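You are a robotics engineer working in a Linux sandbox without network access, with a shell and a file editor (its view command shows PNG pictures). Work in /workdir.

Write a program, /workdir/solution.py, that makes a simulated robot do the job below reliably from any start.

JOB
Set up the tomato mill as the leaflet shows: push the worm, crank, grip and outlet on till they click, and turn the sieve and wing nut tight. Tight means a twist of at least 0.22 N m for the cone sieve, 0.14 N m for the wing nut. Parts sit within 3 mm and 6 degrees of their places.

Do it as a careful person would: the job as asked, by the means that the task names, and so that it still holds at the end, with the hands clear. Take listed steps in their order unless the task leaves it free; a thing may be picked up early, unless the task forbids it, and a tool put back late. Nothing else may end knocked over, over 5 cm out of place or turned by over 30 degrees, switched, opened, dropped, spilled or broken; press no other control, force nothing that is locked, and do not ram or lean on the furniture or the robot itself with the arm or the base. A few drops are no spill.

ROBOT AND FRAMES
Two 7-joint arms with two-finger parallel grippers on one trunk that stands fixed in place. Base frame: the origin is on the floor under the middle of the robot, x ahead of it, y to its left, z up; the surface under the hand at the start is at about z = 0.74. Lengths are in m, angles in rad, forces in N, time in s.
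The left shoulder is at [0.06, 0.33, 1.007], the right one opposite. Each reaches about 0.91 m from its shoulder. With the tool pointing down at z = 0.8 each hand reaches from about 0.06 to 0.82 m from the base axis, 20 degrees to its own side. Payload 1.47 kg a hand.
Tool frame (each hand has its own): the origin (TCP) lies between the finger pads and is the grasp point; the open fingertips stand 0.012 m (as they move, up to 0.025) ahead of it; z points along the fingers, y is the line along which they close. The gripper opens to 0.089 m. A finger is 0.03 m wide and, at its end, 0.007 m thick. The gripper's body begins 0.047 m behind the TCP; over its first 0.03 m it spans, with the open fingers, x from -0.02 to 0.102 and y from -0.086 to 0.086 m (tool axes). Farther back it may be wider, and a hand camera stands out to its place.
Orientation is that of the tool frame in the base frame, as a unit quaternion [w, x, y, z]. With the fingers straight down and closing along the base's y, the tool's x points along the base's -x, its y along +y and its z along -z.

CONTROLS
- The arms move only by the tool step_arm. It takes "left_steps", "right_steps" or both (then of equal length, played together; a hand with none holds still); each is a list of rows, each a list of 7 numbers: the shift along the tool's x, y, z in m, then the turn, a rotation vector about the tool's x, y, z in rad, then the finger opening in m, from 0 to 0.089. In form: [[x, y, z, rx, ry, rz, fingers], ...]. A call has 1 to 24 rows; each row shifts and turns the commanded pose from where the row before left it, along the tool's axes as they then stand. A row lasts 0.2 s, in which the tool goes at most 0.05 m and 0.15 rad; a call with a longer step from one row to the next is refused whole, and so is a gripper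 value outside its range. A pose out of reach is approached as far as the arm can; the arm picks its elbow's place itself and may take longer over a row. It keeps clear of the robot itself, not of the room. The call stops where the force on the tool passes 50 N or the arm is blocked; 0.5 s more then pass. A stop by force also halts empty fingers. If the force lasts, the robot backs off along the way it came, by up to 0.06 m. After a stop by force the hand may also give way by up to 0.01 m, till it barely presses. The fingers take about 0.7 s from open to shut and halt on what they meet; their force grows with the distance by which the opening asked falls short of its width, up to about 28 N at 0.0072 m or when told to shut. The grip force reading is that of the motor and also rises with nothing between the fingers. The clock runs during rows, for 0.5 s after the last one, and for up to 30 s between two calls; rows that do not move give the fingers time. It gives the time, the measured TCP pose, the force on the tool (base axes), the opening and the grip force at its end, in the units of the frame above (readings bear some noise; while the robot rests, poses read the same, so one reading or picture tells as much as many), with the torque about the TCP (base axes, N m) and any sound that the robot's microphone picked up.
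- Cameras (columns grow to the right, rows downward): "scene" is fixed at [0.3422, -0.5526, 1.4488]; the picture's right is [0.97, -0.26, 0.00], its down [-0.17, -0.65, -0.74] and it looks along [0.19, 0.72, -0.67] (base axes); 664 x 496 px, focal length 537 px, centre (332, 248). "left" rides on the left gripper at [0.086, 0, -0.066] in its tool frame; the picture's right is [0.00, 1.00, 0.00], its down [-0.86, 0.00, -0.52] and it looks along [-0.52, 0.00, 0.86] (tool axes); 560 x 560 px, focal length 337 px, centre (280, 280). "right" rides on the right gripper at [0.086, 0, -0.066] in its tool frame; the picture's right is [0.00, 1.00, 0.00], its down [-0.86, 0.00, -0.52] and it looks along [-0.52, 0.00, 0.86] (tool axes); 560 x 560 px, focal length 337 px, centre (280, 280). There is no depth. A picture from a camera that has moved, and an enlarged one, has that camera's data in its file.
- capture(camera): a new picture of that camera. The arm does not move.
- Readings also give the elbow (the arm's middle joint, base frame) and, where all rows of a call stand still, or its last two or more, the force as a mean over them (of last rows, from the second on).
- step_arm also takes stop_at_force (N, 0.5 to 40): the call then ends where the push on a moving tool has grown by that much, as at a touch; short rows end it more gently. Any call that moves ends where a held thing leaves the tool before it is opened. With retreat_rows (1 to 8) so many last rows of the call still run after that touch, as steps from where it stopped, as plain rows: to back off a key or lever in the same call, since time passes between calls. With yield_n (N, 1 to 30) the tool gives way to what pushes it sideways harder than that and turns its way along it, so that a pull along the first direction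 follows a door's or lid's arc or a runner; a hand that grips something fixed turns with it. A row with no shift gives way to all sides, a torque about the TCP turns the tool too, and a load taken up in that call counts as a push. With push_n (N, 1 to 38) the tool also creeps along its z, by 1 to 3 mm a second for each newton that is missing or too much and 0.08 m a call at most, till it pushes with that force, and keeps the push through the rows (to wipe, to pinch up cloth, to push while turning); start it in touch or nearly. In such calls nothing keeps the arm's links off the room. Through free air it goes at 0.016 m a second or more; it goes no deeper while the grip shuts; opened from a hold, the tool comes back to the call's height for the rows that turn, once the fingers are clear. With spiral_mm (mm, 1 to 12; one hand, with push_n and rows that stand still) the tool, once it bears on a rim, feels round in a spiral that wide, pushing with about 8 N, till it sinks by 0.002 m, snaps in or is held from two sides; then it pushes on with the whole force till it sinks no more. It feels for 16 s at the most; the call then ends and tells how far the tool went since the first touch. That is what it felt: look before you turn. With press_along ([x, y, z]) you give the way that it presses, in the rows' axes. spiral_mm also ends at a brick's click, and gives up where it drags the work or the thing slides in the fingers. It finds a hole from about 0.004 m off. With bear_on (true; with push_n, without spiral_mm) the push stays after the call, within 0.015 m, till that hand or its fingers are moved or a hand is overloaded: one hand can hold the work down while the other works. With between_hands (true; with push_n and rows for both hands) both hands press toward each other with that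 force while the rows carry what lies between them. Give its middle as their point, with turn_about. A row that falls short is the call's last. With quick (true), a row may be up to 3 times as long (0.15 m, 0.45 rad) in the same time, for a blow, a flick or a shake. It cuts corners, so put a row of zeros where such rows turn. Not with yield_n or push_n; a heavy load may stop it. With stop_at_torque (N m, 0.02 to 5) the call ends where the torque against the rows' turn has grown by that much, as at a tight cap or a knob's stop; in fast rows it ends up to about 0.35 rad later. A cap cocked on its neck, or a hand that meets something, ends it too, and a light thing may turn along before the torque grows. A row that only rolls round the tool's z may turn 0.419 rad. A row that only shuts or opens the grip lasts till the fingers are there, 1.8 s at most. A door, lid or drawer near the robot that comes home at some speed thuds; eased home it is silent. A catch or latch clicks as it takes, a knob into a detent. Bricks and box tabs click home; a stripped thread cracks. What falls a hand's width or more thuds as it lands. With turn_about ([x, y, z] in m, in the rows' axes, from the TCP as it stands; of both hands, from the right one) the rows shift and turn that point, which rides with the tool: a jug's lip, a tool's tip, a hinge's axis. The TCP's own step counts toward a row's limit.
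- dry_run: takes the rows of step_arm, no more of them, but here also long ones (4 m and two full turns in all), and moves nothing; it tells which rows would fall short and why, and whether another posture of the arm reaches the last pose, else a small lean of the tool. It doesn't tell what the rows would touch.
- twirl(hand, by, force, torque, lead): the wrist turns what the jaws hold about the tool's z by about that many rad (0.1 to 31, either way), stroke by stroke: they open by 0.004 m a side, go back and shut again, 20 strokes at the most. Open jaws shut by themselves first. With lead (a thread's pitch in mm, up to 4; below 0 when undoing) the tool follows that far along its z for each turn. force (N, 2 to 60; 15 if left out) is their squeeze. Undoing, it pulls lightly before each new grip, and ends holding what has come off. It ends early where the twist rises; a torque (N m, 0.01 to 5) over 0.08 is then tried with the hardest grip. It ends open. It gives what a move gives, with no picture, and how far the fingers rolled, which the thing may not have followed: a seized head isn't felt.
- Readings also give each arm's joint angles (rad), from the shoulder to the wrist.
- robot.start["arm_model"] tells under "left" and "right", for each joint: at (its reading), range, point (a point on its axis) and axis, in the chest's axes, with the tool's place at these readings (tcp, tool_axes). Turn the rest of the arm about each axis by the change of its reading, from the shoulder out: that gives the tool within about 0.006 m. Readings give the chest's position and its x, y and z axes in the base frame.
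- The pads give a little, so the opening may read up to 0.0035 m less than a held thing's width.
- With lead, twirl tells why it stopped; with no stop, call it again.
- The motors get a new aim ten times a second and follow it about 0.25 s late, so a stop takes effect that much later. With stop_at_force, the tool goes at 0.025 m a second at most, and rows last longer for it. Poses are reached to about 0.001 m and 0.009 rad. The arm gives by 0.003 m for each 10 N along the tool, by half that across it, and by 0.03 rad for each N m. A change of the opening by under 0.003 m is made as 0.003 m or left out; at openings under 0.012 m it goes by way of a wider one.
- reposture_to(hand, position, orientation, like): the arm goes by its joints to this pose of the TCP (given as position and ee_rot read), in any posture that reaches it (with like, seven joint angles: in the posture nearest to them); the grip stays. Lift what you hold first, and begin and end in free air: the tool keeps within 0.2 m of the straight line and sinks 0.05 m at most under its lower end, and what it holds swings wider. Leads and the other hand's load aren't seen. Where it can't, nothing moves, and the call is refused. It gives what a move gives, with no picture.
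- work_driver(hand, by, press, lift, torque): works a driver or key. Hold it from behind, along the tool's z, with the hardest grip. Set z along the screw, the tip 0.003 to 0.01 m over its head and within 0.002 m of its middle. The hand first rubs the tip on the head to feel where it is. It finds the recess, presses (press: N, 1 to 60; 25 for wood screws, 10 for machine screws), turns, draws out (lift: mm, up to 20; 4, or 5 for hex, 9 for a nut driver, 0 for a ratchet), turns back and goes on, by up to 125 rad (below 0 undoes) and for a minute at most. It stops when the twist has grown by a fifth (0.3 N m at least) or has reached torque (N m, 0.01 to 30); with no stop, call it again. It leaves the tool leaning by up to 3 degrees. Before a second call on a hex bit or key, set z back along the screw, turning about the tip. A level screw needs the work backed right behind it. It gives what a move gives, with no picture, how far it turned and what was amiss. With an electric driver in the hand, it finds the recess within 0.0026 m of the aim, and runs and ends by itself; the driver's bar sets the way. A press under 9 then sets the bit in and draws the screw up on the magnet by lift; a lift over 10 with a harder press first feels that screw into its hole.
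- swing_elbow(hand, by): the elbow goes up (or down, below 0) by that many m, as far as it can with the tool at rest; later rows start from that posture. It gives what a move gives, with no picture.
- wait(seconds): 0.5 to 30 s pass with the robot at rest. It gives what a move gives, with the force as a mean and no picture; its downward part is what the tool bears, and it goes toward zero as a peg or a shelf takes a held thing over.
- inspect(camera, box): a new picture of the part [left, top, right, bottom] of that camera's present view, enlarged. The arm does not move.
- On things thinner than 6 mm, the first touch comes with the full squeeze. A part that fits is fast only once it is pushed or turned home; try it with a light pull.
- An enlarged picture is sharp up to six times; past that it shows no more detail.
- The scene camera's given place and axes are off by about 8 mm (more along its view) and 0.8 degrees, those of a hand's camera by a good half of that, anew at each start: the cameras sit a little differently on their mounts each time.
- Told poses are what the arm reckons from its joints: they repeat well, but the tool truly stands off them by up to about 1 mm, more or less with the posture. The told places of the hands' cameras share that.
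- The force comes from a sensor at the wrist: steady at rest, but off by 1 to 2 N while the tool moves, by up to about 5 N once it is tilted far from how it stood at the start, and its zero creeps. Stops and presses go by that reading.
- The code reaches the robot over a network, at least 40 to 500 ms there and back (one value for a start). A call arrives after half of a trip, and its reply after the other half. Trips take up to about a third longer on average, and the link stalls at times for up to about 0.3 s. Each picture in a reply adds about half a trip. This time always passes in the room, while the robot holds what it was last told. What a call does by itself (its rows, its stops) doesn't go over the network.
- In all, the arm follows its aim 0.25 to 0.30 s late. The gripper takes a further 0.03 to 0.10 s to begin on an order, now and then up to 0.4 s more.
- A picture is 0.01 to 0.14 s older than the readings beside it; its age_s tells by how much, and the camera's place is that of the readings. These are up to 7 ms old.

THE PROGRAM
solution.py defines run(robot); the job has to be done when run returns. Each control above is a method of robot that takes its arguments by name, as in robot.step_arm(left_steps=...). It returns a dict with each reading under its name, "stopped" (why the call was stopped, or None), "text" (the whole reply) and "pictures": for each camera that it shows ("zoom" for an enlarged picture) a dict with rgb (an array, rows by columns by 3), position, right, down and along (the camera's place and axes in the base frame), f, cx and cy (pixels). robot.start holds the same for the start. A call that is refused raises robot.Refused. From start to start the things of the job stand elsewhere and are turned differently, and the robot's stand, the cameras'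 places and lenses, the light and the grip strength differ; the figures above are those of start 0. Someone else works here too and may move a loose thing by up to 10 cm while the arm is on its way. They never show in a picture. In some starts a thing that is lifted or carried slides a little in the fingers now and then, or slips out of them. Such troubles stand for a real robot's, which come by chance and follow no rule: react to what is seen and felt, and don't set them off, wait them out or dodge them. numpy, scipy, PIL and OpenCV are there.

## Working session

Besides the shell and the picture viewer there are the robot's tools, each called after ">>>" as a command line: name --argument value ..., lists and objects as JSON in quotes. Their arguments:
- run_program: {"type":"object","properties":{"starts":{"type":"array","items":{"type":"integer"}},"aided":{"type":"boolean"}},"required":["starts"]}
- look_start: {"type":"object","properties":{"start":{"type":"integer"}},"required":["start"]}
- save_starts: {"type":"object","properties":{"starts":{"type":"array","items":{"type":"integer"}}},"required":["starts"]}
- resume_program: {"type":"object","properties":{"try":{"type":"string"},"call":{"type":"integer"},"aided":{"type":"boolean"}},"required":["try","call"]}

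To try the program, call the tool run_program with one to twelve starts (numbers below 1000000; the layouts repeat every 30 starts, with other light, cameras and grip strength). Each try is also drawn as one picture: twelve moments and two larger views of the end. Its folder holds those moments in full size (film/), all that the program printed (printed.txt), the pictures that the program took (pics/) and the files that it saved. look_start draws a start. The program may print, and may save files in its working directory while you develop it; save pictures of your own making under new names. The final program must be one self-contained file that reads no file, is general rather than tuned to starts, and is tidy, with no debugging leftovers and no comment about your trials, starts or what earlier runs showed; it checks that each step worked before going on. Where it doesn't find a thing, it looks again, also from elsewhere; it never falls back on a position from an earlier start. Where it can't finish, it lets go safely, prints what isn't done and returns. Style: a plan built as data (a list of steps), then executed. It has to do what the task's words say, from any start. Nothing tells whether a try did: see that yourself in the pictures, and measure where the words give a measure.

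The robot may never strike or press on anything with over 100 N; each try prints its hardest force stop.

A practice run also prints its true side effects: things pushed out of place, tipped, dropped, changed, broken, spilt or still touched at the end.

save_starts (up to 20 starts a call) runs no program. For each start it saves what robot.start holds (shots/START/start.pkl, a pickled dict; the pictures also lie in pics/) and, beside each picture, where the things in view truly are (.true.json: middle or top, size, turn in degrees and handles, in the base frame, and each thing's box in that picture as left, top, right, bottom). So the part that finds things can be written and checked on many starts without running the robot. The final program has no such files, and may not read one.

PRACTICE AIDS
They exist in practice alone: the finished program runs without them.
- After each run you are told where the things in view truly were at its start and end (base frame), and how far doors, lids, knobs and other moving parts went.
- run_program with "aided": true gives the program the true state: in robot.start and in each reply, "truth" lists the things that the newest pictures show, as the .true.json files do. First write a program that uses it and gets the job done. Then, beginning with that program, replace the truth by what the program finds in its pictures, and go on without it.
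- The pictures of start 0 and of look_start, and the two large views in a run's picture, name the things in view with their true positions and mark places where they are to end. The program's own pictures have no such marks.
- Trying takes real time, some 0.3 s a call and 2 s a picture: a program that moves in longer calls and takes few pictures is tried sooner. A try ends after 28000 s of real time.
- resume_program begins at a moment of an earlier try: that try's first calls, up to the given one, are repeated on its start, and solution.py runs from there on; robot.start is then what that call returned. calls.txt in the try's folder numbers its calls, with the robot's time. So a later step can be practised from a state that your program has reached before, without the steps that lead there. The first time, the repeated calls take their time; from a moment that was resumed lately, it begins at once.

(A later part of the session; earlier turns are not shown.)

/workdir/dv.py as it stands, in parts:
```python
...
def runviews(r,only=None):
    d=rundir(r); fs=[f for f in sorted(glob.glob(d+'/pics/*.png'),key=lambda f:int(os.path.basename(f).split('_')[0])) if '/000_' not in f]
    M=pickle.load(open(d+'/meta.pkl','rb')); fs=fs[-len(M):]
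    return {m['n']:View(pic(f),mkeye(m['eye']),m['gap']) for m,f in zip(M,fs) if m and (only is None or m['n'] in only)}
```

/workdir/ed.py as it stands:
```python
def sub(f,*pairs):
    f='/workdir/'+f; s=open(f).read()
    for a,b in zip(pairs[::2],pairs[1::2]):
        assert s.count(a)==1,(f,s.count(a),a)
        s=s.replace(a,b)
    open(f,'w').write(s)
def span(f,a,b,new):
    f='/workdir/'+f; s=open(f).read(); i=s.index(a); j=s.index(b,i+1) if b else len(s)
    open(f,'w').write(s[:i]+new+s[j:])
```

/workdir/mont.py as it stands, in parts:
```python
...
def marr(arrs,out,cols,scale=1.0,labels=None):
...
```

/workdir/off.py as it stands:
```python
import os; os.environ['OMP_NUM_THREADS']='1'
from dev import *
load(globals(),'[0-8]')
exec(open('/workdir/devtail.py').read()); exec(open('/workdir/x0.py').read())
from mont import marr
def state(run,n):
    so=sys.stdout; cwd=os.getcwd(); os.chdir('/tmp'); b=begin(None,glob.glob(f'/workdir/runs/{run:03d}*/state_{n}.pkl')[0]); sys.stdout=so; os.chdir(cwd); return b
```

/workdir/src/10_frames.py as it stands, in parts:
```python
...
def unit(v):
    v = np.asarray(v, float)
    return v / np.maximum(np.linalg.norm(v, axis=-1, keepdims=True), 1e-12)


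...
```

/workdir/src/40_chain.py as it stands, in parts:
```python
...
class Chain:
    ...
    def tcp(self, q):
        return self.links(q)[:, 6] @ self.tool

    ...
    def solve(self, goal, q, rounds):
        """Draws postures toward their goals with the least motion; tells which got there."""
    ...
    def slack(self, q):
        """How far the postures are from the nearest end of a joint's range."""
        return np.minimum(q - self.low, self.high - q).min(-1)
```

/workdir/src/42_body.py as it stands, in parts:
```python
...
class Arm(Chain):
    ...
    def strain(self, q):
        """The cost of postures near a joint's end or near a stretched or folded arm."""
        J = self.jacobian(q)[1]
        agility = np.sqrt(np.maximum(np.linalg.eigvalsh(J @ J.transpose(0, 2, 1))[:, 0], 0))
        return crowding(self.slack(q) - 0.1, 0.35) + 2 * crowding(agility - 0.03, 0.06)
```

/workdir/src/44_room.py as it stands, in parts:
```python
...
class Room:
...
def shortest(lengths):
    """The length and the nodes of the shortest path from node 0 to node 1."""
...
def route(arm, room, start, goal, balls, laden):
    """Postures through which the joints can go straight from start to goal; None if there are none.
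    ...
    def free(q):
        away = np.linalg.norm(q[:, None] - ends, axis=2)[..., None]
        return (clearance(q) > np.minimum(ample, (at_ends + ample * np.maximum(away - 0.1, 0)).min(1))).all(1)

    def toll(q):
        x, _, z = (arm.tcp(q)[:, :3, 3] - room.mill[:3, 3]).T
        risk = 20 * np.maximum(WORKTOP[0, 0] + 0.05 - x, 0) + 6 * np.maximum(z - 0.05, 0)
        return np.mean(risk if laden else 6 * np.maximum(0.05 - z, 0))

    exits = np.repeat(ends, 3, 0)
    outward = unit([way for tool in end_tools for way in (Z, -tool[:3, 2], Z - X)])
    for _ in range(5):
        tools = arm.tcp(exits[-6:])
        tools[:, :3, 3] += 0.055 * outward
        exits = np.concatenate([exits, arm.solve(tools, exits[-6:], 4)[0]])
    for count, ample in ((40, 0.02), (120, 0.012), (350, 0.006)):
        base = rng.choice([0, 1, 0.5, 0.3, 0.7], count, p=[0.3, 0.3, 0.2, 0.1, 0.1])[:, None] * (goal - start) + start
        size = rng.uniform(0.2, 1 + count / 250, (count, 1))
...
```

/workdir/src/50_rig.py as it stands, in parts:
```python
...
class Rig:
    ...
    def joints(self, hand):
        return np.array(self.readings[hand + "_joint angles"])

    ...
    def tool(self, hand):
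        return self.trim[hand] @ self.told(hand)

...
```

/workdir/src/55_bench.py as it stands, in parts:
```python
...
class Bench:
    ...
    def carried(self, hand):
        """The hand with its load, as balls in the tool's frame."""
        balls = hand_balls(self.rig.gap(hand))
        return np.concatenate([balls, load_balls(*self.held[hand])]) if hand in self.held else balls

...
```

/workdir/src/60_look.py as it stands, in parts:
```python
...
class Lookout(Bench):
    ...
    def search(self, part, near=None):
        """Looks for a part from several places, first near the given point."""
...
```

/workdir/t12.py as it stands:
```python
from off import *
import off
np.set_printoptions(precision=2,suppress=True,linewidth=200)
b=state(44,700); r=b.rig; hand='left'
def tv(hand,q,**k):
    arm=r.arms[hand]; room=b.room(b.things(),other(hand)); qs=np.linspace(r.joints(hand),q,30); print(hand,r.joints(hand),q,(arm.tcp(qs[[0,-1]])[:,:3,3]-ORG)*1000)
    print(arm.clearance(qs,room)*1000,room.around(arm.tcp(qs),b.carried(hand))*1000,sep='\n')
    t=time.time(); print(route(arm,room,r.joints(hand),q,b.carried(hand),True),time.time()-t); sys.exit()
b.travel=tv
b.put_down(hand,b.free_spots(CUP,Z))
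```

```bash
cd /workdir && cat src/70_carry.py
```

```text
# ---------------------------------------------------------------- laying out ways

HOVER = 0.06    # the hand comes to a part, and leaves it, straight over this distance
LIFT = 0.04
AHEAD = 0.012   # a part is lined up this far before it meets its place


def backed(*distances):
    """Moves of the tool against its z. A move is a pair: one in the room, then one in the tool's frame."""
    return [(np.eye(4), shift(z=-distance)) for distance in distances]


def drawn(direction, *distances):
    return [(pose(direction * distance), np.eye(4)) for distance in distances]


def screwed(T, *angles):
    """Moves round the z axis of a pose, the way that tightens a thread."""
    return [(T @ turn(-Z * angle) @ inverse(T), np.eye(4)) for angle in angles]


def staged(tools, moves):
    return np.stack([outer @ tools @ inner for outer, inner in moves], -3)


@dataclass
class Berths:
    """Poses any one of which will do for a part, what each costs, and how far the part is led to it."""
    poses: np.ndarray
    costs: np.ndarray = 0.0
    run_up: np.ndarray = None


@dataclass
class Way:
    """Tool poses for one hand to go through, for a part at place, with the posture in which to begin."""
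    cost: float = np.inf
    hand: str = None
    grasp: Grasp = None
    place: np.ndarray = None
    tools: np.ndarray = None
    posture: np.ndarray = None
    each: np.ndarray = np.inf   # what the way would cost with each of the berths that were on offer


def total(ways):
    return sum(way.cost for way in ways)


def wake(part, place, run_up):
    """The balls through which a part passes on its way to a place; the crank swings when it is let go."""
    poses = [pose(run_up * share) @ place for share in (0, 0.5, 1)]
    if part is CRANK and abs(run_up[2]) < MM:
        poses += [aimed(place[:3, 3] - 0.005 * Y, place[:3, 2], (np.sin(angle), 0, -np.cos(angle)))
                  for angle in np.radians(degrees(-80, 80, 10))]
    return swept(np.array(poses), load_balls(part))


class Planner(Lookout):
    """Lays out ways for the hands, without moving them."""

    def rooms(self, hand, without):
        """The rooms that count for a way: firm things, things that could be pushed, and all of them."""
        firm = [(shape, T) for shape, T in self.things(*without, *self.loose()) if shape is not LEAFLET]
        light = [(shape, T) for shape, T in self.things(*without, *self.mounted) if shape not in (MILL, WORM_REST)]
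        return self.room(firm), self.room(light), self.room(firm + light, other(hand), self.home(other(hand)))

    def way(self, hand, rooms, grasp, berths, moves):
        """The handiest way to lead a grasp through the moves, with its part in one of the berths."""
        (firm, light, whole), balls = rooms, hand_balls(grasp.opening)
        tools = staged(berths.poses @ grasp.tool, moves)
        costs = np.where(tools[:, :, 2, 2].max(1) < 0.25, berths.costs + grasp.cost / 2, np.inf)
        free = np.isfinite(costs)
        costs[free] += 0.5 * crowding(firm.around(tools[free], balls).min(1) - 0.0005, 0.012)
        free = np.isfinite(costs)
        costs[free] += 2 * crowding(light.around(tools[free], balls, counter=False).min(1) - 0.003, 0.02)
        free = np.flatnonzero(np.isfinite(costs))
        reach, q = follow(self.rig.arms[hand], whole, tools[free], self.rig.joints(hand))
        if not np.isfinite(reach).any():
            return Way()
        costs[free] += reach
        best = np.argmin(costs)
        return Way(costs[best], hand, grasp, berths.poses[best], tools[best], q[np.argmin(costs[free])], costs)

    def best_way(self, grasps, berths, moves, without):
        rooms = {hand: self.rooms(hand, without) for hand in HANDS}
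        return min((self.way(hand, rooms[hand], grasp, berths, moves) for hand in HANDS for grasp in grasps),
                   key=lambda way: way.cost)

    def unblocked(self, part, berths, without):
        """The berths, with a cost added where loose parts stand in the part's own path."""
        room = self.room([(each.shape, self.poses[each]) for each in self.loose(*without)])
        paths = np.array([wake(part, place, berths.run_up) for place in berths.poses])
        clearance = room.clearance(paths[..., :3], paths[0, :, 3], counter=False)
        return Berths(berths.poses, berths.costs + 2 * crowding(clearance - 0.003, 0.015), berths.run_up)

    def placing(self, hand, rooms, grasp, berths):
        moves = drawn(berths.run_up, 1, 0.5) + backed(0, HOVER / 2, HOVER)
        return self.way(hand, rooms, grasp, berths, moves)

    def handling(self, part, sources, berths, without=()):
        """The two handiest ways by which to take the part from one of the sources and put it in a berth."""
        best, each, without = (Way(), Way()), np.inf, (part, *without)
        berths = self.unblocked(part, berths, without)
        for hand in sorted(HANDS, reverse=bool(sources.poses[0, 1, 3] + berths.poses[0, 1, 3] < 0.1)):
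            rooms = self.rooms(hand, without)
            for grasp in GRASPS[part]:
                put = self.placing(hand, rooms, grasp, berths)
                if put.cost < total(best):
                    take = self.way(hand, rooms, grasp, sources, backed(HOVER, HOVER / 2, 0) + drawn(Z, LIFT))
                    best, each = min(best, (take, put), key=total), np.minimum(each, take.each + put.cost)
        best[0].each = each
        return best

    def bulk_of(self, ways):
        """The balls through which hand and arm pass on the ways."""
        return np.concatenate([balls for way in ways for arm in [self.rig.arms[way.hand]] for balls in
                               (swept(way.tools, hand_balls(way.grasp.opening)), np.c_[arm.bulk(way.posture)[0], arm.radii])])

    def free_spots(self, part, up, keep_clear=np.zeros((0, 4))):
        """Berths on the counter with room round them, away from the mill and from the given balls."""
        rest = resting(part, up)
        body = apply(rest, part.shape.corners)
        offsets = np.array(list(itertools.product(np.arange(-0.25, 0.11, 0.02), np.arange(-0.18, 0.41, 0.02))))
        spots = offsets + self.mill[:2, 3]
        taken = np.concatenate([apply(T, shape.skin[::len(shape.skin) // 400 + 1]) for shape, T in self.things(part)])
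        radius = np.linalg.norm(body[:, :2], axis=1).max()
        space = cKDTree(taken[:, :2]).query(spots)[0] - radius
        inside = np.minimum(offsets - WORKTOP[0], WORKTOP[1] - offsets).min(1) - radius
        low = keep_clear[keep_clear[:, 2] - keep_clear[:, 3] < body[:, 2].max() + 0.03]
        spared = (cdist(spots, low[:, :2]) - low[:, 3]).min(1, initial=1.0) - radius
        from_work = np.hypot(offsets[:, 0], offsets[:, 1] - np.clip(offsets[:, 1], -0.2, 0.22))
        costs = (2 * crowding(space - 0.012, 0.09) + crowding(inside - 0.015, 0.07) + 2 * crowding(spared - 0.01, 0.04)
                 + 4 * np.maximum(0.2 - from_work, 0) + 0.5 * np.linalg.norm(spots - (0.45, 0.1), axis=1))
        chosen = []
        for number in np.argsort(costs):
            if len(chosen) < 6 and all(np.linalg.norm(spots[number] - spots[k]) > 0.07 for k in chosen):
                chosen.append(number)
        poses = [shift(*spots[k]) @ turn(Z * yaw) @ rest for k in chosen for yaw in np.radians(degrees(0, 330, 30))]
        return Berths(np.array(poses), np.repeat(costs[chosen], 12), 2 * AHEAD * Z)


# ---------------------------------------------------------------- picking and carrying

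class Carrier(Planner):
    """Picks parts up, carries them and leads them to their places."""

    def holder(self, part):
        return next((hand for hand, (load, _) in self.held.items() if load is part), None)

    def lying(self, part):
        """The berths that stand for the part as it lies now."""
        return Berths(self.poses[part] @ spins(part))

    def make_room(self, part, lay_out, also=lambda ways: np.zeros((0, 4))):
        """The ways that lay_out gives, after loose parts that cramp them have been set aside."""
        ways = lay_out(())
        for _ in range(4):
            if total(ways) < 1.3 * len(ways):
                break
            ideal = lay_out(self.loose(part))
            if not total(ideal) + 1.5 < total(ways):
                break
            balls = np.concatenate([self.bulk_of(ideal), also(ideal)])
            near = {each: self.room([(each.shape, self.poses[each])]).apart_from_things(balls) for each in self.loose(part)}
            if not any(self.set_aside(each, [self.free_spots(each, each.ups[0], balls)])
                       for each in sorted(near, key=near.get) if near[each] < 0.025):
                break
            ways = lay_out(())
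        return ways

    def set_aside(self, part, choices, worth=np.inf):
        """Moves a loose part to the handiest of several sets of spots, if that is worth it; tells whether it was."""
        options = [(self.handling(part, self.lying(part), spots), spots) for spots in list(choices)]
        (take, put), spots = min(options, key=lambda option: total(option[0]))
        if not total((take, put)) < worth:
            return False
        self.pick(part, take)
        self.put_down(take.hand, spots)
        return True

    def stopovers(self, part, berths):
        """For each way that the part can rest: free spots, at the cost of going on from there to the berths."""
        for up in part.ups:
            spots = self.free_spots(part, up)
            take, _ = self.make_room(part, lambda without: self.handling(part, spots, berths, without))
            looks = spots.poses[:, :3, 0 if part.sides else 2:].reshape(len(spots.poses), -1)
            yield Berths(spots.poses, np.where(cdist(looks, looks) < 1e-4, take.each, np.inf).min(1), spots.run_up)

    def fetch(self, part, berths):
        """Takes the part up so that it can go to one of the berths, by way of a free spot if need be."""
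        for _ in range(3):
            take, put = self.make_room(part, lambda without: self.handling(part, self.lying(part), berths, without),
                                       lambda ways: wake(part, ways[1].place, berths.run_up))
            if total((take, put)) > 4 and self.set_aside(part, self.stopovers(part, berths), total((take, put))):
                continue
            if np.isfinite(total((take, put))):
                self.pick(part, take)
                return take.hand
            break
        raise Setback(f"no hand can bring the {part.name} to its place")

    def begin(self, way):
        """Takes a hand to the first pose of a way, with the other one out of it."""
        self.park(other(way.hand))
        if way.hand not in self.held and self.rig.gap(way.hand) > way.grasp.opening + 0.003:
            self.rig.grip(way.hand, way.grasp.opening)
        self.travel(way.hand, way.posture, make_way=False)
        if way.hand not in self.held and self.rig.gap(way.hand) < way.grasp.opening - 0.002:
            self.rig.grip(way.hand, way.grasp.opening)

    def reach_in(self, hand, tool):
        """Leads the open fingers straight to a pose; where they meet something, they come back."""
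        rig, outside = self.rig, tool @ shift(z=-HOVER)
        rig.glide(hand, tool @ shift(z=-0.8 * HOVER))
        if not rig.glide(hand, tool, stop_at_force=5)["stopped"]:
            rig.arrive(hand, tool, stop_at_force=4)
        elif apart(rig.tool(hand), tool)[0] > 0.003:
            rig.glide(hand, outside)
            raise Setback(f"the {hand} fingers met something")

    def seize(self, part, way, T):
        """Closes a hand on the part, which has been seen at T."""
        rig, hand = self.rig, way.hand
        hold = inverse(self.poses[part]) @ way.place @ way.grasp.tool
        self.poses[part] = T
        self.reach_in(hand, T @ hold)
        rig.grip(hand, 0)
        if not 0.3 * way.grasp.width < rig.gap(hand) or abs(rig.gap(hand) - way.grasp.width) > 0.006:
            rig.grip(hand, way.grasp.opening)
            rig.glide(hand, T @ hold @ shift(z=-HOVER))
            raise Setback(f"the fingers did not close on the {part.name}")
        del self.poses[part]
        self.held[hand] = part, inverse(hold)

    def pick(self, part, way):
        rig, hand, was = self.rig, way.hand, self.poses[part]
        self.begin(way)
        score, T = self.close_look(hand, part, was)
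        if score < SURE - 0.1:
            self.search(part, was[:3, 3])
        if score < SURE - 0.1 or self.glance(hand) or self.glance(other(hand)):
            raise Setback("a part has been moved")
        self.seize(part, way, T)
        rig.glide(hand, shift(z=LIFT) @ rig.tool(hand), pace=0.008)
        self.look_at_load(hand)

    def still_held(self, hand):
        """Makes sure that the load has not left the fingers."""
        if self.rig.gap(hand) < 1.2 * MM:
            raise Setback(f"the {self.held[hand][0].name} left the fingers")

    def look_at_load(self, hand):
        """Measures how the part sits in the fingers; gives the share of its edges that bear that out."""
        rig, (part, T) = self.rig, self.held[hand]
        view = rig.picture(hand, apply(rig.tool(hand) @ T, part.shape.middle), part.shape.radius + 0.008)
        view = view or rig.picture(hand)
        self.still_held(hand)
        to_camera, pads = inverse(view.eye.mount), shift(z=fingertip(view.gap) - 0.012)

        def slipped(x):
            return pads @ twist(x) @ inverse(pads) @ T

        sight = Sight(view, part.shape, lambda x: to_camera @ slipped(x), view.cover(self.things()))
        x, support = fit([sight], (0.001, 0.0005, 0.001, 0.02, 0.05, 0.02), (2, 1.2, 0.8, 0.6))
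        for start in itertools.product((0, -0.005, 0.005), [0], (0, 0.005), [0], (0, -0.2, 0.2), [0]):
            if support > 0.6:
                break
            wider, more = fit([sight], (0.005, 0.0005, 0.005, 0.03, 0.2, 0.03), (5, 3, 2, 1, 0.6), start)
            if more > support + 0.08:
                x, support = wider, more
        self.held[hand] = part, slipped(x)
        return support

    def load(self, hand):
        """The pose of the part that a hand holds."""
        return self.rig.tool(hand) @ self.held[hand][1]

    def line_up(self, hand, berths):
        """Carries the load to the run-up to one of the berths; gives that berth, or None if none can be reached."""
        rig = self.rig
        for _ in range(3):
            part, T = self.held[hand]
            grasp = Grasp(inverse(T), rig.gap(hand), min(rig.gap(hand) + 0.012, OPEN))
            way = self.placing(hand, self.rooms(hand, ()), grasp, self.unblocked(part, berths, ()))
            if not np.isfinite(way.cost):
                break
            self.begin(way)
            self.look_at_load(hand)
            distance, angle = apart(inverse(T), inverse(self.held[hand][1]))
            if distance + 0.1 * angle < 0.006:
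                rig.arrive(hand, pose(berths.run_up - unit(berths.run_up) * AHEAD / 2) @ way.place
                           @ inverse(self.held[hand][1]))
                return way.place
        return None

    def slide(self, hand, place, direction, slack, feel=True):
        """Leads the load along a direction till it bears at most slack short of a place; tells if it got there."""
        rig = self.rig

        def left():
            return (place[:3, 3] - self.load(hand)[:3, 3]) @ direction

        for _ in range(5):
            goal = pose(direction * (left() + 0.003)) @ rig.tool(hand)
            rig.glide(hand, goal, pace=0.002, stop_at_force=4)
            self.still_held(hand)
            stuck_at = left()
            if feel and left() > slack:
                rig.push(hand, direction, 5, 10, yield_n=2)
            if feel and left() > max(slack, stuck_at - 0.003):
                rig.push(hand, direction, 6, 2, spiral_mm=3)
            self.still_held(hand)
            if left() <= slack:
                return True
        return False

    def let_go(self, hand, spare=0.012):
        """Opens the fingers and draws the hand straight back."""
        rig, part = self.rig, self.held[hand][0]
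        self.poses[part] = self.load(hand)
        del self.held[hand]
        rig.grip(hand, rig.gap(hand) + spare)
        rig.glide(hand, rig.tool(hand) @ shift(z=-HOVER), pace=0.012)

    def put_down(self, hand, spots):
        """Sets the load on the counter in one of the spots."""
        part, T = self.held[hand]
        square = 0 if part.sides else np.arctan2(T[1, 0], T[1, 1])
        rolls = np.array([turn(Z * (square + half)) for half in ([0] if part.sides == 1 else (0, np.pi))])
        place = self.line_up(hand, Berths(np.concatenate(spots.poses[:, None] @ rolls),
                                          np.repeat(spots.costs, len(rolls)), spots.run_up))
        if place is None:
            raise Setback(f"there is no spot on which to set the {part.name}")
        if not self.slide(hand, place, -Z, 0.003, feel=False):
            self.rig.glide(hand, shift(z=LIFT) @ self.rig.tool(hand))
            raise Setback(f"the {part.name} did not come down on the counter")
        self.let_go(hand)
        score, T = self.close_look(hand, part, place)
        self.poses[part] = T
        if score < SURE - 0.1:
            self.search(part, place[:3, 3])
```

```bash
cd /workdir && cat src/80_fit.py src/85_plan.py; cat df.py t10.py dv.py ed.py lg sh mont.py dev.py
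```

```text
# ---------------------------------------------------------------- fitting parts

STROKE = np.radians(60)     # how far the hand turns a threaded part at a time
HARDEST_PUSH = 32
TIGHT_ENOUGH = 1.5          # times the twist that is asked


def roll_of(T):
    return np.arctan2(T[1, 0], T[0, 0])


class Fitter(Carrier):
    """Puts parts on the mill, makes them fast and checks them."""

    def seat_of(self, part):
        if part is GRIP:
            return self.poses[CRANK] @ inverse(CRANK.seat) @ GRIP.seat
        return self.mill @ part.seat

    def berths(self, part):
        """Where the grasp that carries the part may leave it."""
        seat, short = self.seat_of(part), 0.056 if part is WORM else part.proud
        turns, costs = spins(part), 0.0
        if part in (CRANK, NUT):
            angles = np.radians(degrees(-90, 90) if part is CRANK else np.r_[degrees(40, 65, 5), degrees(220, 245, 5)])
            turns, costs = np.array([turn(Z * angle) for angle in angles]), 0.2 * np.abs(angles) * (part is CRANK)
        return Berths(seat @ shift(z=short) @ turns, costs, seat[:3, 2] * (part.travel + AHEAD - short))

    def put_on(self, part):
        """Fetches the part and leads it on to the mill, or to its place on the counter."""
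        rig, berths = self.rig, self.berths(part)
        hand = self.holder(part) or self.fetch(part, berths)
        place = self.line_up(hand, berths)
        if place is None:
            self.put_down(hand, self.free_spots(part, part.ups[0]))
            raise Setback(f"the {part.name} sat badly in the fingers")
        outside, rig.clicked = rig.tool(hand), False
        if not self.slide(hand, place, -place[:3, 2], 0.002, feel=part.travel > 0):
            rig.glide(hand, pose(place[:3, 2] * AHEAD) @ outside, pace=0.005)
            raise Setback(f"the {part.name} would not go on")
        self.mounted.append(part)

    def release(self, part):
        """Lets go of a part that is on the mill, and sees where it has come to rest."""
        hand = self.holder(part)
        if hand:
            self.let_go(hand)
            if part is CRANK:
                self.rig.call("wait", seconds=5)
        self.see_on_mill(part)

    def see_on_mill(self, part):
        """Measures a part that should be on the mill, from a second place if need be."""
        rig, seat = self.rig, self.seat_of(part)
        last = inverse(seat) @ self.poses[part]
        height, roll = max(last[2, 3], 0) * (part.travel > 0), 0 if part is CRANK else roll_of(last)
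        guess = seat @ shift(z=height) @ turn(Z * roll)
        middle = apply(guess, part.shape.middle)
        hand = min(HANDS, key=lambda hand: np.linalg.norm(rig.tool(hand)[:3, 3] - middle))
        spread = np.r_[np.full(3, 0.0015), 0.02 + 0.15 * np.abs(seat[:3, 2]) * (part.sides > 0 or part is WORM)]
        rolls = {NUT: np.arange(6) * np.pi / 6, CRANK: (0, -0.06, 0.06)}.get(part, [0])
        for azimuths in ((), (150, 180, 210), (120, 240)):
            if azimuths:
                self.look_from(hand, viewpoints(middle, 0.22, azimuths, (30, 45)))
            view = rig.picture(hand, middle, part.shape.radius + 0.015) if self.in_sight(hand, part, guess) > 0.2 else None
            fits = [settle([view], part.shape, guess @ shift(z=out) @ turn(Z * angle), spread, (3, 2, 1, 0.6),
                           self.things(part), 300)
                    for angle in rolls for out in ((0, 0.005) if part.travel else [0]) if view]
            T, support = max(fits, key=lambda entry: entry[1], default=(None, 0))
            if support > 0.35:
                self.poses[part] = T
                return
        self.mounted.remove(part)
        del self.poses[part]
        raise Setback(f"the {part.name} is not where it was put")

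    def misfit(self, part):
        """How far a part is from its seat: sideways, along its axis, and by what angle."""
        off = inverse(self.seat_of(part)) @ self.poses[part]
        roll = np.arcsin(abs(off[1, 0])) if part in (CRANK, DISH) else 0
        return np.hypot(*off[:2, 3]), off[2, 3], max(roll, angle_of(off[:3, 2], Z))

    def lead_on(self, part):
        """Takes a new hold of a part that is on the mill, and leads it to its seat."""
        self.release(part)
        rig, T, seat = self.rig, self.poses[part], self.seat_of(part) @ shift(z=part.proud)
        off = inverse(seat) @ T
        moves = backed(HOVER, 0) + drawn(-seat[:3, 2], off[2, 3])
        way, = self.make_room(part, lambda without: [self.best_way(LEADING[part], self.lying(part), moves, (part, *without))])
        if not np.isfinite(way.cost):
            raise Setback(f"no hand can get at the {part.name}")
        self.begin(way)
        self.seize(part, way, T)
        self.look_at_load(way.hand)
        place = seat @ turn(Z * roll_of(off) * (part is not CRANK))
        rig.glide(way.hand, place @ shift(z=off[2, 3]) @ inverse(self.held[way.hand][1]), pace=0.002, spin=0.02)
        if not self.slide(way.hand, place, -seat[:3, 2], 0.002):
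            raise Setback(f"the {part.name} would not go on")

    def hang(self, part):
        """Lets the crank hang, and turns it till it points straight down."""
        for _ in range(3):
            self.release(part)
            if abs(roll_of(inverse(self.seat_of(part)) @ self.poses[part])) < np.radians(1.3):
                return
            self.lead_on(part)
        self.release(part)

    def push_till_click(self, hand, direction):
        """Pushes harder by degrees till a click is heard or the hand slides on, then eases off."""
        rig, start = self.rig, self.rig.tool(hand)[:3, 3]
        for force in range(8, HARDEST_PUSH + 1, 4):
            if rig.clicked or (rig.tool(hand)[:3, 3] - start) @ direction > 0.009:
                break
            rig.push(hand, direction, force, 7, yield_n=2)
        rig.push(hand, direction, 1, 10, yield_n=2)

    def click(self, part):
        """Pushes the part home with the hand that holds it, or else with the fingertips on its end."""
        rig, hand, outward = self.rig, self.holder(part), self.seat_of(part)[:3, 2]
        if hand:
            self.push_till_click(hand, -outward)
            self.let_go(hand)
        if not rig.clicked:
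            self.see_on_mill(part)
            around = Berths(self.poses[part] @ spins(BUSH))
            way, = self.make_room(part, lambda without: [
                self.best_way(PRESSING[part], around, drawn(outward, 0.025, 0), (part, WORM, *without))])
            if not np.isfinite(way.cost):
                raise Setback(f"no hand can press on the {part.name}")
            self.begin(way)
            rig.arrive(way.hand, pose(outward * 0.018) @ way.tools[1])
            rig.glide(way.hand, pose(-outward * (self.misfit(part)[1] + 0.005)) @ way.tools[1], pace=0.002, stop_at_force=5)
            self.push_till_click(way.hand, -outward)
            rig.glide(way.hand, pose(outward * 0.028) @ rig.tool(way.hand), pace=0.007)
        if not rig.clicked:
            raise Setback(f"the {part.name} did not click")
        self.poses[part] = self.poses[part] @ shift(z=-self.misfit(part)[1])

    def tighten(self, part):
        """Turns the part down its thread, stroke by stroke, till it bears well over the twist that is asked."""
        self.release(part)
        rig, seat = self.rig, self.seat_of(part)
        T = seat @ shift(z=part.proud / 2) @ turn(Z * roll_of(inverse(seat) @ self.poses[part]))
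        starts = [T @ spin @ turn(Z * lead) for spin in spins(part) for lead in (-0.2, 0, 0.13, 0.3)[not part.sides:][:2 + part.sides]]
        forth = screwed(T, *np.linspace(0, STROKE, 5))
        # The fingers can't grip across the wings, so after a stroke one of them flicks the near wing on.
        flick = [(forth[-1][0], shift(0, aside, -0.0175)) for aside in (0, 0.045, 0)] * (part is NUT)
        way, = self.make_room(part, lambda without: [
            self.best_way(TURNING[part], Berths(np.array(starts)), backed(HOVER) + forth + flick, (part, WORM, *without))])
        if not np.isfinite(way.cost):
            raise Setback(f"no hand can turn the {part.name}")
        hand, arc = way.hand, way.tools[1:6]
        self.begin(way)
        self.reach_in(hand, arc[0])
        due = int(part.turns * 2 * np.pi / (np.pi if flick else STROKE))
        held_fast = 0
        for stroke in range(2 * due + 6):
            rig.grip(hand, 0)
            ahead = staged(rig.tool(hand), forth[1:])
            rig.glide(hand, *ahead, spin=0.09 if stroke < due - 1 else 0.022, stop_at_torque=2 * part.twist + 0.08)
            borne, turned = rig.twisting(hand, T), apart(rig.tool(hand), arc[0])[1]
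            across_wings = rig.gap(hand) > way.grasp.width + 0.012
            rig.grip(hand, way.grasp.opening)
            tight = borne - rig.twisting(hand, T) > TIGHT_ENOUGH * part.twist
            if flick and not tight and not across_wings and turned > 0.9 * STROKE:
                rig.glide(hand, way.tools[6])
                rig.glide(hand, way.tools[7], pace=0.005, stop_at_force=12)
                rig.glide(hand, way.tools[8], arc[-1])
            rig.glide(hand, *arc[int(min(turned / STROKE, 0.99) * 4)::-1], spin=0.14)
            held_fast = held_fast + 1 if tight else 0
            if held_fast == 2:
                break
        rig.glide(hand, way.tools[0])
        self.poses[part] = seat
        if held_fast < 2:
            raise Setback(f"the {part.name} did not come tight")

    def check(self, part):
        """Lets go of the part and makes sure that it sits in its place."""
        self.release(part)
        sideways, along, angle = self.misfit(part)
        if np.hypot(sideways, along) > (2.5 if part.travel else 1.5) * MM or angle > np.radians(4):
            if not part.travel:
                self.mounted.remove(part)
            raise Setback(f"the {part.name} is {np.hypot(sideways, along) / MM:.1f} mm and "
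                          f"{np.degrees(angle):.0f} degrees off its place")
        seat = self.seat_of(part)
        self.poses[part] = seat @ turn(Z * roll_of(inverse(seat) @ self.poses[part]))

    def take_stock(self, part):
        """After a setback: makes sure where everything is, and that no hand holds another part than this one."""
        for hand, (load, _) in list(self.held.items()):
            if self.rig.gap(hand) < 1.2 * MM or self.look_at_load(hand) < 0.25:
                self.let_go(hand)
                self.find_again(load)
            elif load is not part:
                self.put_down(hand, self.free_spots(load, load.ups[0]))
        for each in PARTS:
            if each not in self.poses and not self.holder(each):
                self.search(each)

    def find_again(self, part):
        if part in self.mounted:
            self.see_on_mill(part)
        else:
            self.search(part, self.poses[part][:3, 3])


# ---------------------------------------------------------------- the plan

TRIES = 7


@dataclass
class Step:
    words: str
    part: Part
    actions: tuple      # methods of the Fitter; each raises a Setback if it did not work


PLAN = [
    Step("push the worm in till it clicks", WORM, ("put_on", "lead_on", "click", "check")),
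    Step("slide the bush on the shaft", BUSH, ("put_on", "check")),
    Step("push the crank on till it clicks", CRANK, ("put_on", "hang", "click", "check")),
    Step("turn the wing nut tight", NUT, ("put_on", "tighten", "check")),
    Step("push the grip on till it clicks", GRIP, ("put_on", "click", "check")),
    Step("turn the sieve tight", SIEVE, ("put_on", "tighten", "check")),
    Step("push the outlet on till it clicks", OUTLET, ("put_on", "click", "check")),
    Step("set the hopper in the throat", HOPPER, ("put_on", "check")),
    Step("stand the pusher in the hopper", PUSHER, ("put_on", "check")),
    Step("set the cup under the outlet", CUP, ("put_on", "check")),
    Step("set the dish under the sieve", DISH, ("put_on", "check")),
]


def carry_out(fitter, step):
    """Goes through a step's actions, and takes them up again after a setback; tells whether it is done."""
    done, upset = 0, False
    for _ in range(TRIES):
        try:
            if upset:
                fitter.take_stock(step.part)
            done *= step.part in fitter.mounted
            for action in step.actions[done:]:
                getattr(fitter, action)(step.part)
                done += 1
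            return True
        except Setback as setback:
            print(f"{step.words}: {setback}")
            upset = True
    return False


from dv import *
np.set_printoptions(precision=2)
def dimfit(build,d0,items,sp_extra=(),reaches=(2,1.5,1,.7,.5,.5),dsig=1.0,count=900):
    """items: (view, kwargs, place(xe), cover)"""
    names=list(d0); nd=len(names); sp=np.r_[np.full(nd,dsig),sp_extra]; x=np.zeros(len(sp)); E=np.eye(len(x))
    for reach in reaches:
        terms=[]; cache={}
        for v,kw,place,cov in items:
            key=str(kw)
            if key not in cache: cache[key]=[build(**kw,**{k:d0[k]+(x+e)[j] for j,k in enumerate(names)}) for e in [0]+list(E[:nd]*1e-5)]
            s0,*sh=cache[key]
            s=Sight(v,s0,lambda x:place(x[nd:]),cov,count); pts,px,n,c=s.trace(x)
            if len(pts)<5: continue
            mv=[(v.project(apply(s.place(x),b.on_edges(*s.marks)))-px)/1e-5 for b in sh]+[(v.project(apply(s.place(x+e*1e-6),pts))-px)/1e-6 for e in E[nd:]]
            J=(np.array(mv)*n).sum(-1).T*sp; sc=s.scale(x); w=max(2,reach*MM*sc); f,cl,rk=v.edges_across(px,n,w)
            terms.append((J,f,cl*rk,w,np.where(c,1,.5)/(1+(.4*MM*sc)**2)))
        step=np.zeros(len(x))
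        for nar in np.geomspace(.7,.25,12):
            M,b=np.eye(len(x)),-x/sp
            for J,f,cl,w,tr in terms:
                near=cl*np.exp(-.5*((f-(J@step)[:,None])/(nar*w))**2); t=near.sum(1); wt=tr/(t+.3)
                M+=J.T@(J*(wt*t)[:,None]); b+=J.T@(wt*(near*f).sum(1))
            step=np.linalg.solve(M,b)
        x+=step*sp
    d={k:round(float(d0[k]+x[j]),2) for j,k in enumerate(names)}; print(build.__name__,d)
    return d,x[nd:]
Shape.surface=lambda s,c:None
from df import *
V=runviews(22); V.update(runviews(23)); V.update(runviews(27))
import pickle
S=pickle.load(open('runs/022_start0/state_248.pkl','rb')); S0=pickle.load(open('runs/021_start0/state_220.pkl','rb'))
def nut(r,h,a,b,c,top,d,e,f,t,bore,ch,cw):
    wing = [(9.8, a), (b, c), (b, top-ch), (b-cw, top), (d, top), (e, h)]
    return Shape(lathe([(bore, 0), (r, 0), (r, h), (bore, h), (bore, 0)]),
                 *[prism(wing, -t, t, aimed((0, 0, 0), -side * Y, side * X)) for side in (1, -1)])
G=S['mill']@NUT.seat@shift(z=.0025); A=G@turn(Z*np.radians(166))
Ts={225:S0['poses']['wing nut'],248:G@turn(Z*np.radians(235)),262:A,272:A,275:A}
items=[]
for k,(n,T) in enumerate(Ts.items()):
    v=V[n]; items.append((v,dict(r=10,f=0),(lambda v,T,k:lambda x:inverse(v.camera)@nudged(T,x[6*k:6*k+6],(0,0,.012)))(v,T,k),v.cover()))
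d,x=dimfit(nut,dict(h=14.5,a=4,b=21,c=11,top=25,d=13,e=9,t=2,bore=4.3,ch=2,cw=2),items,np.r_[.003,.003,.0003,1e-4,1e-4,.1,np.tile((.001,.001,.001,.003,.05,.003),4)]); print(x.reshape(-1,6)*1000)
sh=nut(r=10,f=0,**d)
ims=[draw(V[n],sh,nudged(T,x[6*k:6*k+6],(0,0,.012)),V[n].rgb.copy()) for k,(n,T) in enumerate(Ts.items())]
marr(ims,'v/m1.png',3,0.9)
from dev import *
load(globals(),'00','10','2','3')
from mont import *
np.set_printoptions(precision=3,suppress=True,linewidth=200)
def draw(v,shape,T,im,things=(),n=300):
    s=Sight(v,shape,lambda x:inverse(v.camera)@T,v.cover(things),n); _,px,n,c=s.trace(0); su=s.support(0)
    for p,k in zip(px,su): cv2.circle(im,tuple(np.round(p*16).astype(int).tolist()),10,(0,255,0) if k>0.4 else (0,80,255),-1,cv2.LINE_AA,4)
    return im
NAMES={'white worm':'worm','brass bush':'bush','mill crank':'crank','wing nut':'wing nut','crank grip':'grip','cone sieve':'sieve','skin outlet':'outlet','red hopper':'hopper','beech pusher':'pusher','sauce dish':'dish','skin cup':'cup'}
def truth(i):
    out={}
    for f in glob.glob(f'/workdir/shots/{i}/pics/*.true.json'):
        for t in json.load(open(f))['things']: out[NAMES.get(t['name'],t['name'])]=t
    return out
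def pic(f):
    d=json.load(open(f[:-4]+'.json')); d['rgb']=np.array(Image.open(f).convert('RGB')); return d
def mkeye(d):
    e=Eye.__new__(Eye); e.__dict__.update(d); return e
def rundir(r): return sorted(glob.glob(f'/workdir/runs/{int(r):03d}*'))[-1]
def runviews(r,only=None):
    d=rundir(r); fs=[f for f in sorted(glob.glob(d+'/pics/*.png'),key=lambda f:int(os.path.basename(f).split('_')[0])) if '/000_' not in f]
    M=pickle.load(open(d+'/meta.pkl','rb')); fs=fs[-len(M):]
    return {m['n']:View(pic(f),mkeye(m['eye']),m['gap']) for m,f in zip(M,fs) if m and (only is None or m['n'] in only)}
def sub(f,*pairs):
    f='/workdir/'+f; s=open(f).read()
    for a,b in zip(pairs[::2],pairs[1::2]):
        assert s.count(a)==1,(f,s.count(a),a)
        s=s.replace(a,b)
    open(f,'w').write(s)
def span(f,a,b,new):
    f='/workdir/'+f; s=open(f).read(); i=s.index(a); j=s.index(b,i+1) if b else len(s)
    open(f,'w').write(s[:i]+new+s[j:])
#!/bin/bash
d=$(ls -d /workdir/runs/${1:-*}* | tail -1); echo $d; sed -e 's/[a-z]* joints allow a turn about the tool.s z of: \[[^]]*\]//' -e "s/{'seconds': 0.5}//" -e "s/the force on the tool changed by as much as was asked/dF/" -e "s/; the commanded pose now lies on the row.s line, as far along as the tool got//" -e "s/  */ /g" -e "s/step_arm //" -e "s/, press_along: [^]]*]//" -e "s/, .press_along.: [^]]*]//" -e "s/'//g" $d/log.txt | grep -v "Way(inf) Way(inf)" | cut -c1-${2:-330}
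#!/bin/bash
cd /workdir; ./lg "" ${1:-400}; d=$(ls -d runs/* | tail -1); tail -12 $d/printed.txt; ls $d/*.jpg >/dev/null 2>&1 && python mont.py v/m1.png ${2:-4} ${3:-0.7} $d/*.jpg
import sys
from PIL import Image
def mont(files, out, cols, scale=1.0, rot=0):
    ims=[Image.open(f).convert('RGB') for f in files]
    if rot: ims=[i.rotate(rot) for i in ims]
    w=int(max(i.width for i in ims)*scale); h=int(max(i.height for i in ims)*scale)
    rows=(len(ims)+cols-1)//cols
    M=Image.new('RGB',(w*cols,h*rows))
    for k,i in enumerate(ims):
        M.paste(i.resize((int(i.width*scale),int(i.height*scale)),Image.LANCZOS),((k%cols)*w,(k//cols)*h))
    M.save(out)
if __name__=='__main__':
    mont(sys.argv[4:],sys.argv[1],int(sys.argv[2]),float(sys.argv[3]))
def marr(arrs,out,cols,scale=1.0,labels=None):
    from PIL import ImageDraw
    ims=[Image.fromarray(a) for a in arrs]
    w=int(max(i.width for i in ims)*scale); h=int(max(i.height for i in ims)*scale)
    rows=(len(ims)+cols-1)//cols
    M=Image.new('RGB',(w*cols,h*rows))
    for k,i in enumerate(ims):
        M.paste(i.resize((int(i.width*scale),int(i.height*scale)),Image.LANCZOS),((k%cols)*w,(k//cols)*h))
        if labels: ImageDraw.Draw(M).text(((k%cols)*w+3,(k//cols)*h+3),str(labels[k]),fill=(255,255,0),stroke_width=1,stroke_fill=(0,0,0),font_size=14)
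    M.save(out)
import sys,glob,pickle,json,time,os
def load(ns,*pats):
    for p in pats:
        for f in sorted(glob.glob(f'/workdir/src/{p}*.py')): exec(compile(open(f).read(),f,'exec'),ns)
```

```bash
cd /workdir && timeout 300 python t12.py 2>&1 | tail -12; cat e2.py t9.py
```

```text
[700] > put_down (left .)
[700] > line_up (left .)
left [ 0.29  0.89 -0.15  1.19  0.53  0.97 -1.38] [ 0.4   0.4   0.23  2.05  0.35  0.58 -1.24] [[  93.02  114.06  -39.96]
 [-167.63  -36.25  -57.92]]
[ 35.    35.    35.    35.    35.    35.    27.29  19.41  11.72   4.4   -2.97  -9.37 -15.85 -21.94 -26.63 -30.67 -32.7  -33.05 -32.77 -30.69 -26.76 -21.71 -14.65  -6.99   0.49   8.46  17.6   26.45  35.    35.  ]
[ 10.97   4.36  -1.24  -8.25  -9.67 -15.56 -21.24 -25.78 -26.89 -26.05 -25.75 -24.71 -25.44 -25.15 -26.57 -30.73 -30.35 -30.23 -26.88 -24.62 -23.44 -19.68 -14.84  -8.79  -2.15   5.45  13.5   22.66  22.8   22.  ]
None 5.001274347305298
def run(robot):
    b=begin(robot); b.survey(); P(untwist(b.mill)*1000,[(untwist(inverse(CAMERA)@e.mount)*1000,e.offset*1000) for e in b.rig.eyes.values()]); snapshot(b,'surveyed')
from off import *
np.set_printoptions(precision=2,suppress=True,linewidth=200)
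b=state(32,353); r=b.rig
b.poses[NUT]=b.mill@NUT.seat@turn(Z*np.radians(234))
for part in (GRIP,SIEVE,OUTLET,HOPPER,PUSHER,CUP,DISH):
    w=b.handling(part,b.lying(part),b.berths(part))
    b.handling(part,b.lying(part),b.berths(part),b.loose(part))
    if part is GRIP:
        for sp in b.stopovers(part,b.berths(part)):
            print(sp.costs.reshape(-1,12).min(1)); b.handling(part,b.lying(part),sp)
    b.poses[part]=b.seat_of(part); b.mounted.append(part)
```

```bash
cd /workdir && python - <<'E'
from ed import *
span('src/44_room.py','    exits = np.repeat(ends, 3, 0)','# ------' if 0 else None,'''    def search(nodes, neighbours):
        """The best path found over the nodes. Only the legs of paths that promise most are tried."""
        nodes = np.concatenate([ends, nodes])
        lengths = np.linalg.norm((nodes[:, None] - nodes) * (0.7, 1, 0.7, 1, 0.7, 0.7, 0.3), axis=2) + 0.3
        far = np.argsort(np.argsort(lengths)) > neighbours
        lengths[far & far.T] = np.inf
        proven = np.full_like(lengths, np.inf)
        for tried in range(2 * len(nodes) + 30):
            hope, path = shortest(lengths)
            cost, safe_path = shortest(proven)
            if cost <= hope * (1.001 + (tried / 50) ** 2):
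                break
            a, b = next(leg for leg in zip(path, path[1:]) if not np.isfinite(proven[leg]))
            q = np.linspace(nodes[a], nodes[b], int(lengths[a, b] / 0.04))[1:-1]
            clear = free(q[::5]).all() and free(q).all()
            length = lengths[a, b] * (1 + toll(q)) if clear else np.inf
            lengths[a, b] = lengths[b, a] = proven[a, b] = proven[b, a] = length
        return nodes[safe_path[1:]] if np.isfinite(cost) else None

    exits = np.repeat(ends, 3, 0)
    outward = unit([way for tool in end_tools for way in (Z, -tool[:3, 2], Z - X)])
    for _ in range(5):
        tools = arm.tcp(exits[-6:])
        tools[:, :3, 3] += 0.055 * outward
        exits = np.concatenate([exits, arm.solve(tools, exits[-6:], 4)[0]])
    for count, neighbours, ample in ((40, 100, 0.02), (150, 10, 0.015), (400, 10, 0.01), (800, 12, 0.005)):
        base = rng.choice([0, 1, 0.5, 0.3, 0.7], count, p=[0.3, 0.3, 0.2, 0.1, 0.1])[:, None] * (goal - start) + start
        size = rng.uniform(0.2, min(1 + count / 150, 2.5), (count, 1))
        tools = arm.tcp(base)
        tools[:, :3, 3] += size * (rng.normal((-0.03, 0, 0.1), 0.07, (count, 3)) - 0.05 * tools[:, :3, 2])
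        nodes = arm.solve(tools, base, 6)[0] + size * rng.normal(0, 0.07 + count / 8000, (count, 7))
        nodes = np.concatenate([exits[6:], nodes])
        path = search(nodes[(arm.slack(nodes) > 0.15) & np.isfinite(arm.strain(nodes)) & free(nodes)], neighbours)
        if path is not None:
            shorter = search(path[:-1], len(path)) if len(path) > 2 else None
            return path if shorter is None else shorter
    return None


''')
sub('t12.py',"print(route(arm,room,r.joints(hand),q,b.carried(hand),True),time.time()-t)","p=route(arm,room,r.joints(hand),q,b.carried(hand),True); print(p,(arm.tcp(p)[:,:3,3]-ORG)*1000,time.time()-t)")
E
timeout 300 python t12.py 2>&1 | tail -12
```

```text
[700] > line_up (left .)
left [ 0.29  0.89 -0.15  1.19  0.53  0.97 -1.38] [ 0.4   0.4   0.23  2.05  0.35  0.58 -1.24] [[  93.02  114.06  -39.96]
 [-167.63  -36.25  -57.92]]
[ 35.    35.    35.    35.    35.    35.    27.29  19.41  11.72   4.4   -2.97  -9.37 -15.85 -21.94 -26.63 -30.67 -32.7  -33.05 -32.77 -30.69 -26.76 -21.71 -14.65  -6.99   0.49   8.46  17.6   26.45  35.    35.  ]
[ 10.97   4.36  -1.24  -8.25  -9.67 -15.56 -21.24 -25.78 -26.89 -26.05 -25.75 -24.71 -25.44 -25.15 -26.57 -30.73 -30.35 -30.23 -26.88 -24.62 -23.44 -19.68 -14.84  -8.79  -2.15   5.45  13.5   22.66  22.8   22.  ]
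[[ 0.15  0.37 -0.16  1.34  0.53  1.36 -1.28]
 [ 0.28  0.26 -0.07  1.89  0.42  0.93 -1.25]
 [ 0.34  0.18  0.21  2.02  0.33  0.85 -1.23]
 [ 0.4   0.4   0.23  2.05  0.35  0.58 -1.24]] [[  12.72  194.07  209.78]
 [ -62.3   138.66   51.73]
 [-162.78   -3.04   46.84]
 [-167.63  -36.25  -57.92]] 1.668323040008545
```

```bash
cd /workdir && grep -E "close_look" runs/045*/log.txt | cut -c1-150; ls runs/045*/ runs/044*/ runs/040*/ | head -80
```

```text
[611] close_look right pusher 0.69 [440.51 -18.4  795.59] moved [2.21 0.  ]
[614] close_look right pusher 0.71 [440.72 -19.44 795.61] moved [1.2 0. ]
[617] close_look left dish 0.63 [657.   297.44 758.  ] moved [1.  0.2]
[620] close_look left dish 0.57 [657.86 297.73 757.71] moved [0.39 0.1 ]
[623] close_look left dish 0.54 [657.67 297.64 757.91] moved [0.42 0.02]
[630] close_look left outlet 0.92 [632.29 139.83 758.98] moved [0.69 0.  ]
[634] close_look left outlet 0.9 [632.02 140.11 759.02] moved [0.6 0. ]
[638] close_look left hopper 0.83 [436.53 390.24 777.62] moved [1.02 0.  ]
[641] close_look left hopper 0.88 [436.5  389.03 777.3 ] moved [0.87 0.  ]
[645] close_look left cup 0.79 [721.42 121.22 763.  ] moved [1.29 0.  ]
[648] close_look left cup 0.74 [721.59 121.14 763.14] moved [1.29 0.  ]
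runs/040_start0/:
566_look_sieve.jpg
569_look_sieve.jpg
574_load_sieve.jpg
579_load_sieve.jpg
585_scene.jpg
588_on_sieve.jpg
608_on_sieve.jpg
calls.txt
film
film.png
log.txt
meta.pkl
pics
printed.txt
solution.py
state_583.pkl
state_607.pkl
state_608.pkl

runs/044_start0/:
672_load_pusher.jpg
676_load_pusher.jpg
683_on_pusher.jpg
684_on_pusher.jpg
689_look_cup.jpg
692_look_dish.jpg
698_load_cup.jpg
699_load_cup.jpg
700_load_cup.jpg
calls.txt
film
film.png
log.txt
meta.pkl
pics
printed.txt
solution.py
state_684.pkl
state_700.pkl

runs/045_start0/:
611_look_pusher.jpg
614_look_pusher.jpg
617_look_dish.jpg
620_look_dish.jpg
623_look_dish.jpg
630_look_outlet.jpg
634_look_outlet.jpg
638_look_hopper.jpg
641_look_hopper.jpg
645_look_cup.jpg
648_look_cup.jpg
calls.txt
film
film.png
log.txt
meta.pkl
pics
printed.txt
solution.py
```

```bash
cd /workdir && cat > t13.py <<'E'
from df import *
V=runviews(45); V.update(runviews(44))
marr([V[n].rgb for n in (611,614,617,620,623,645,672,683)],'v/m1.png',4,0.8)
E
python t13.py
```

```text
(no output)
```

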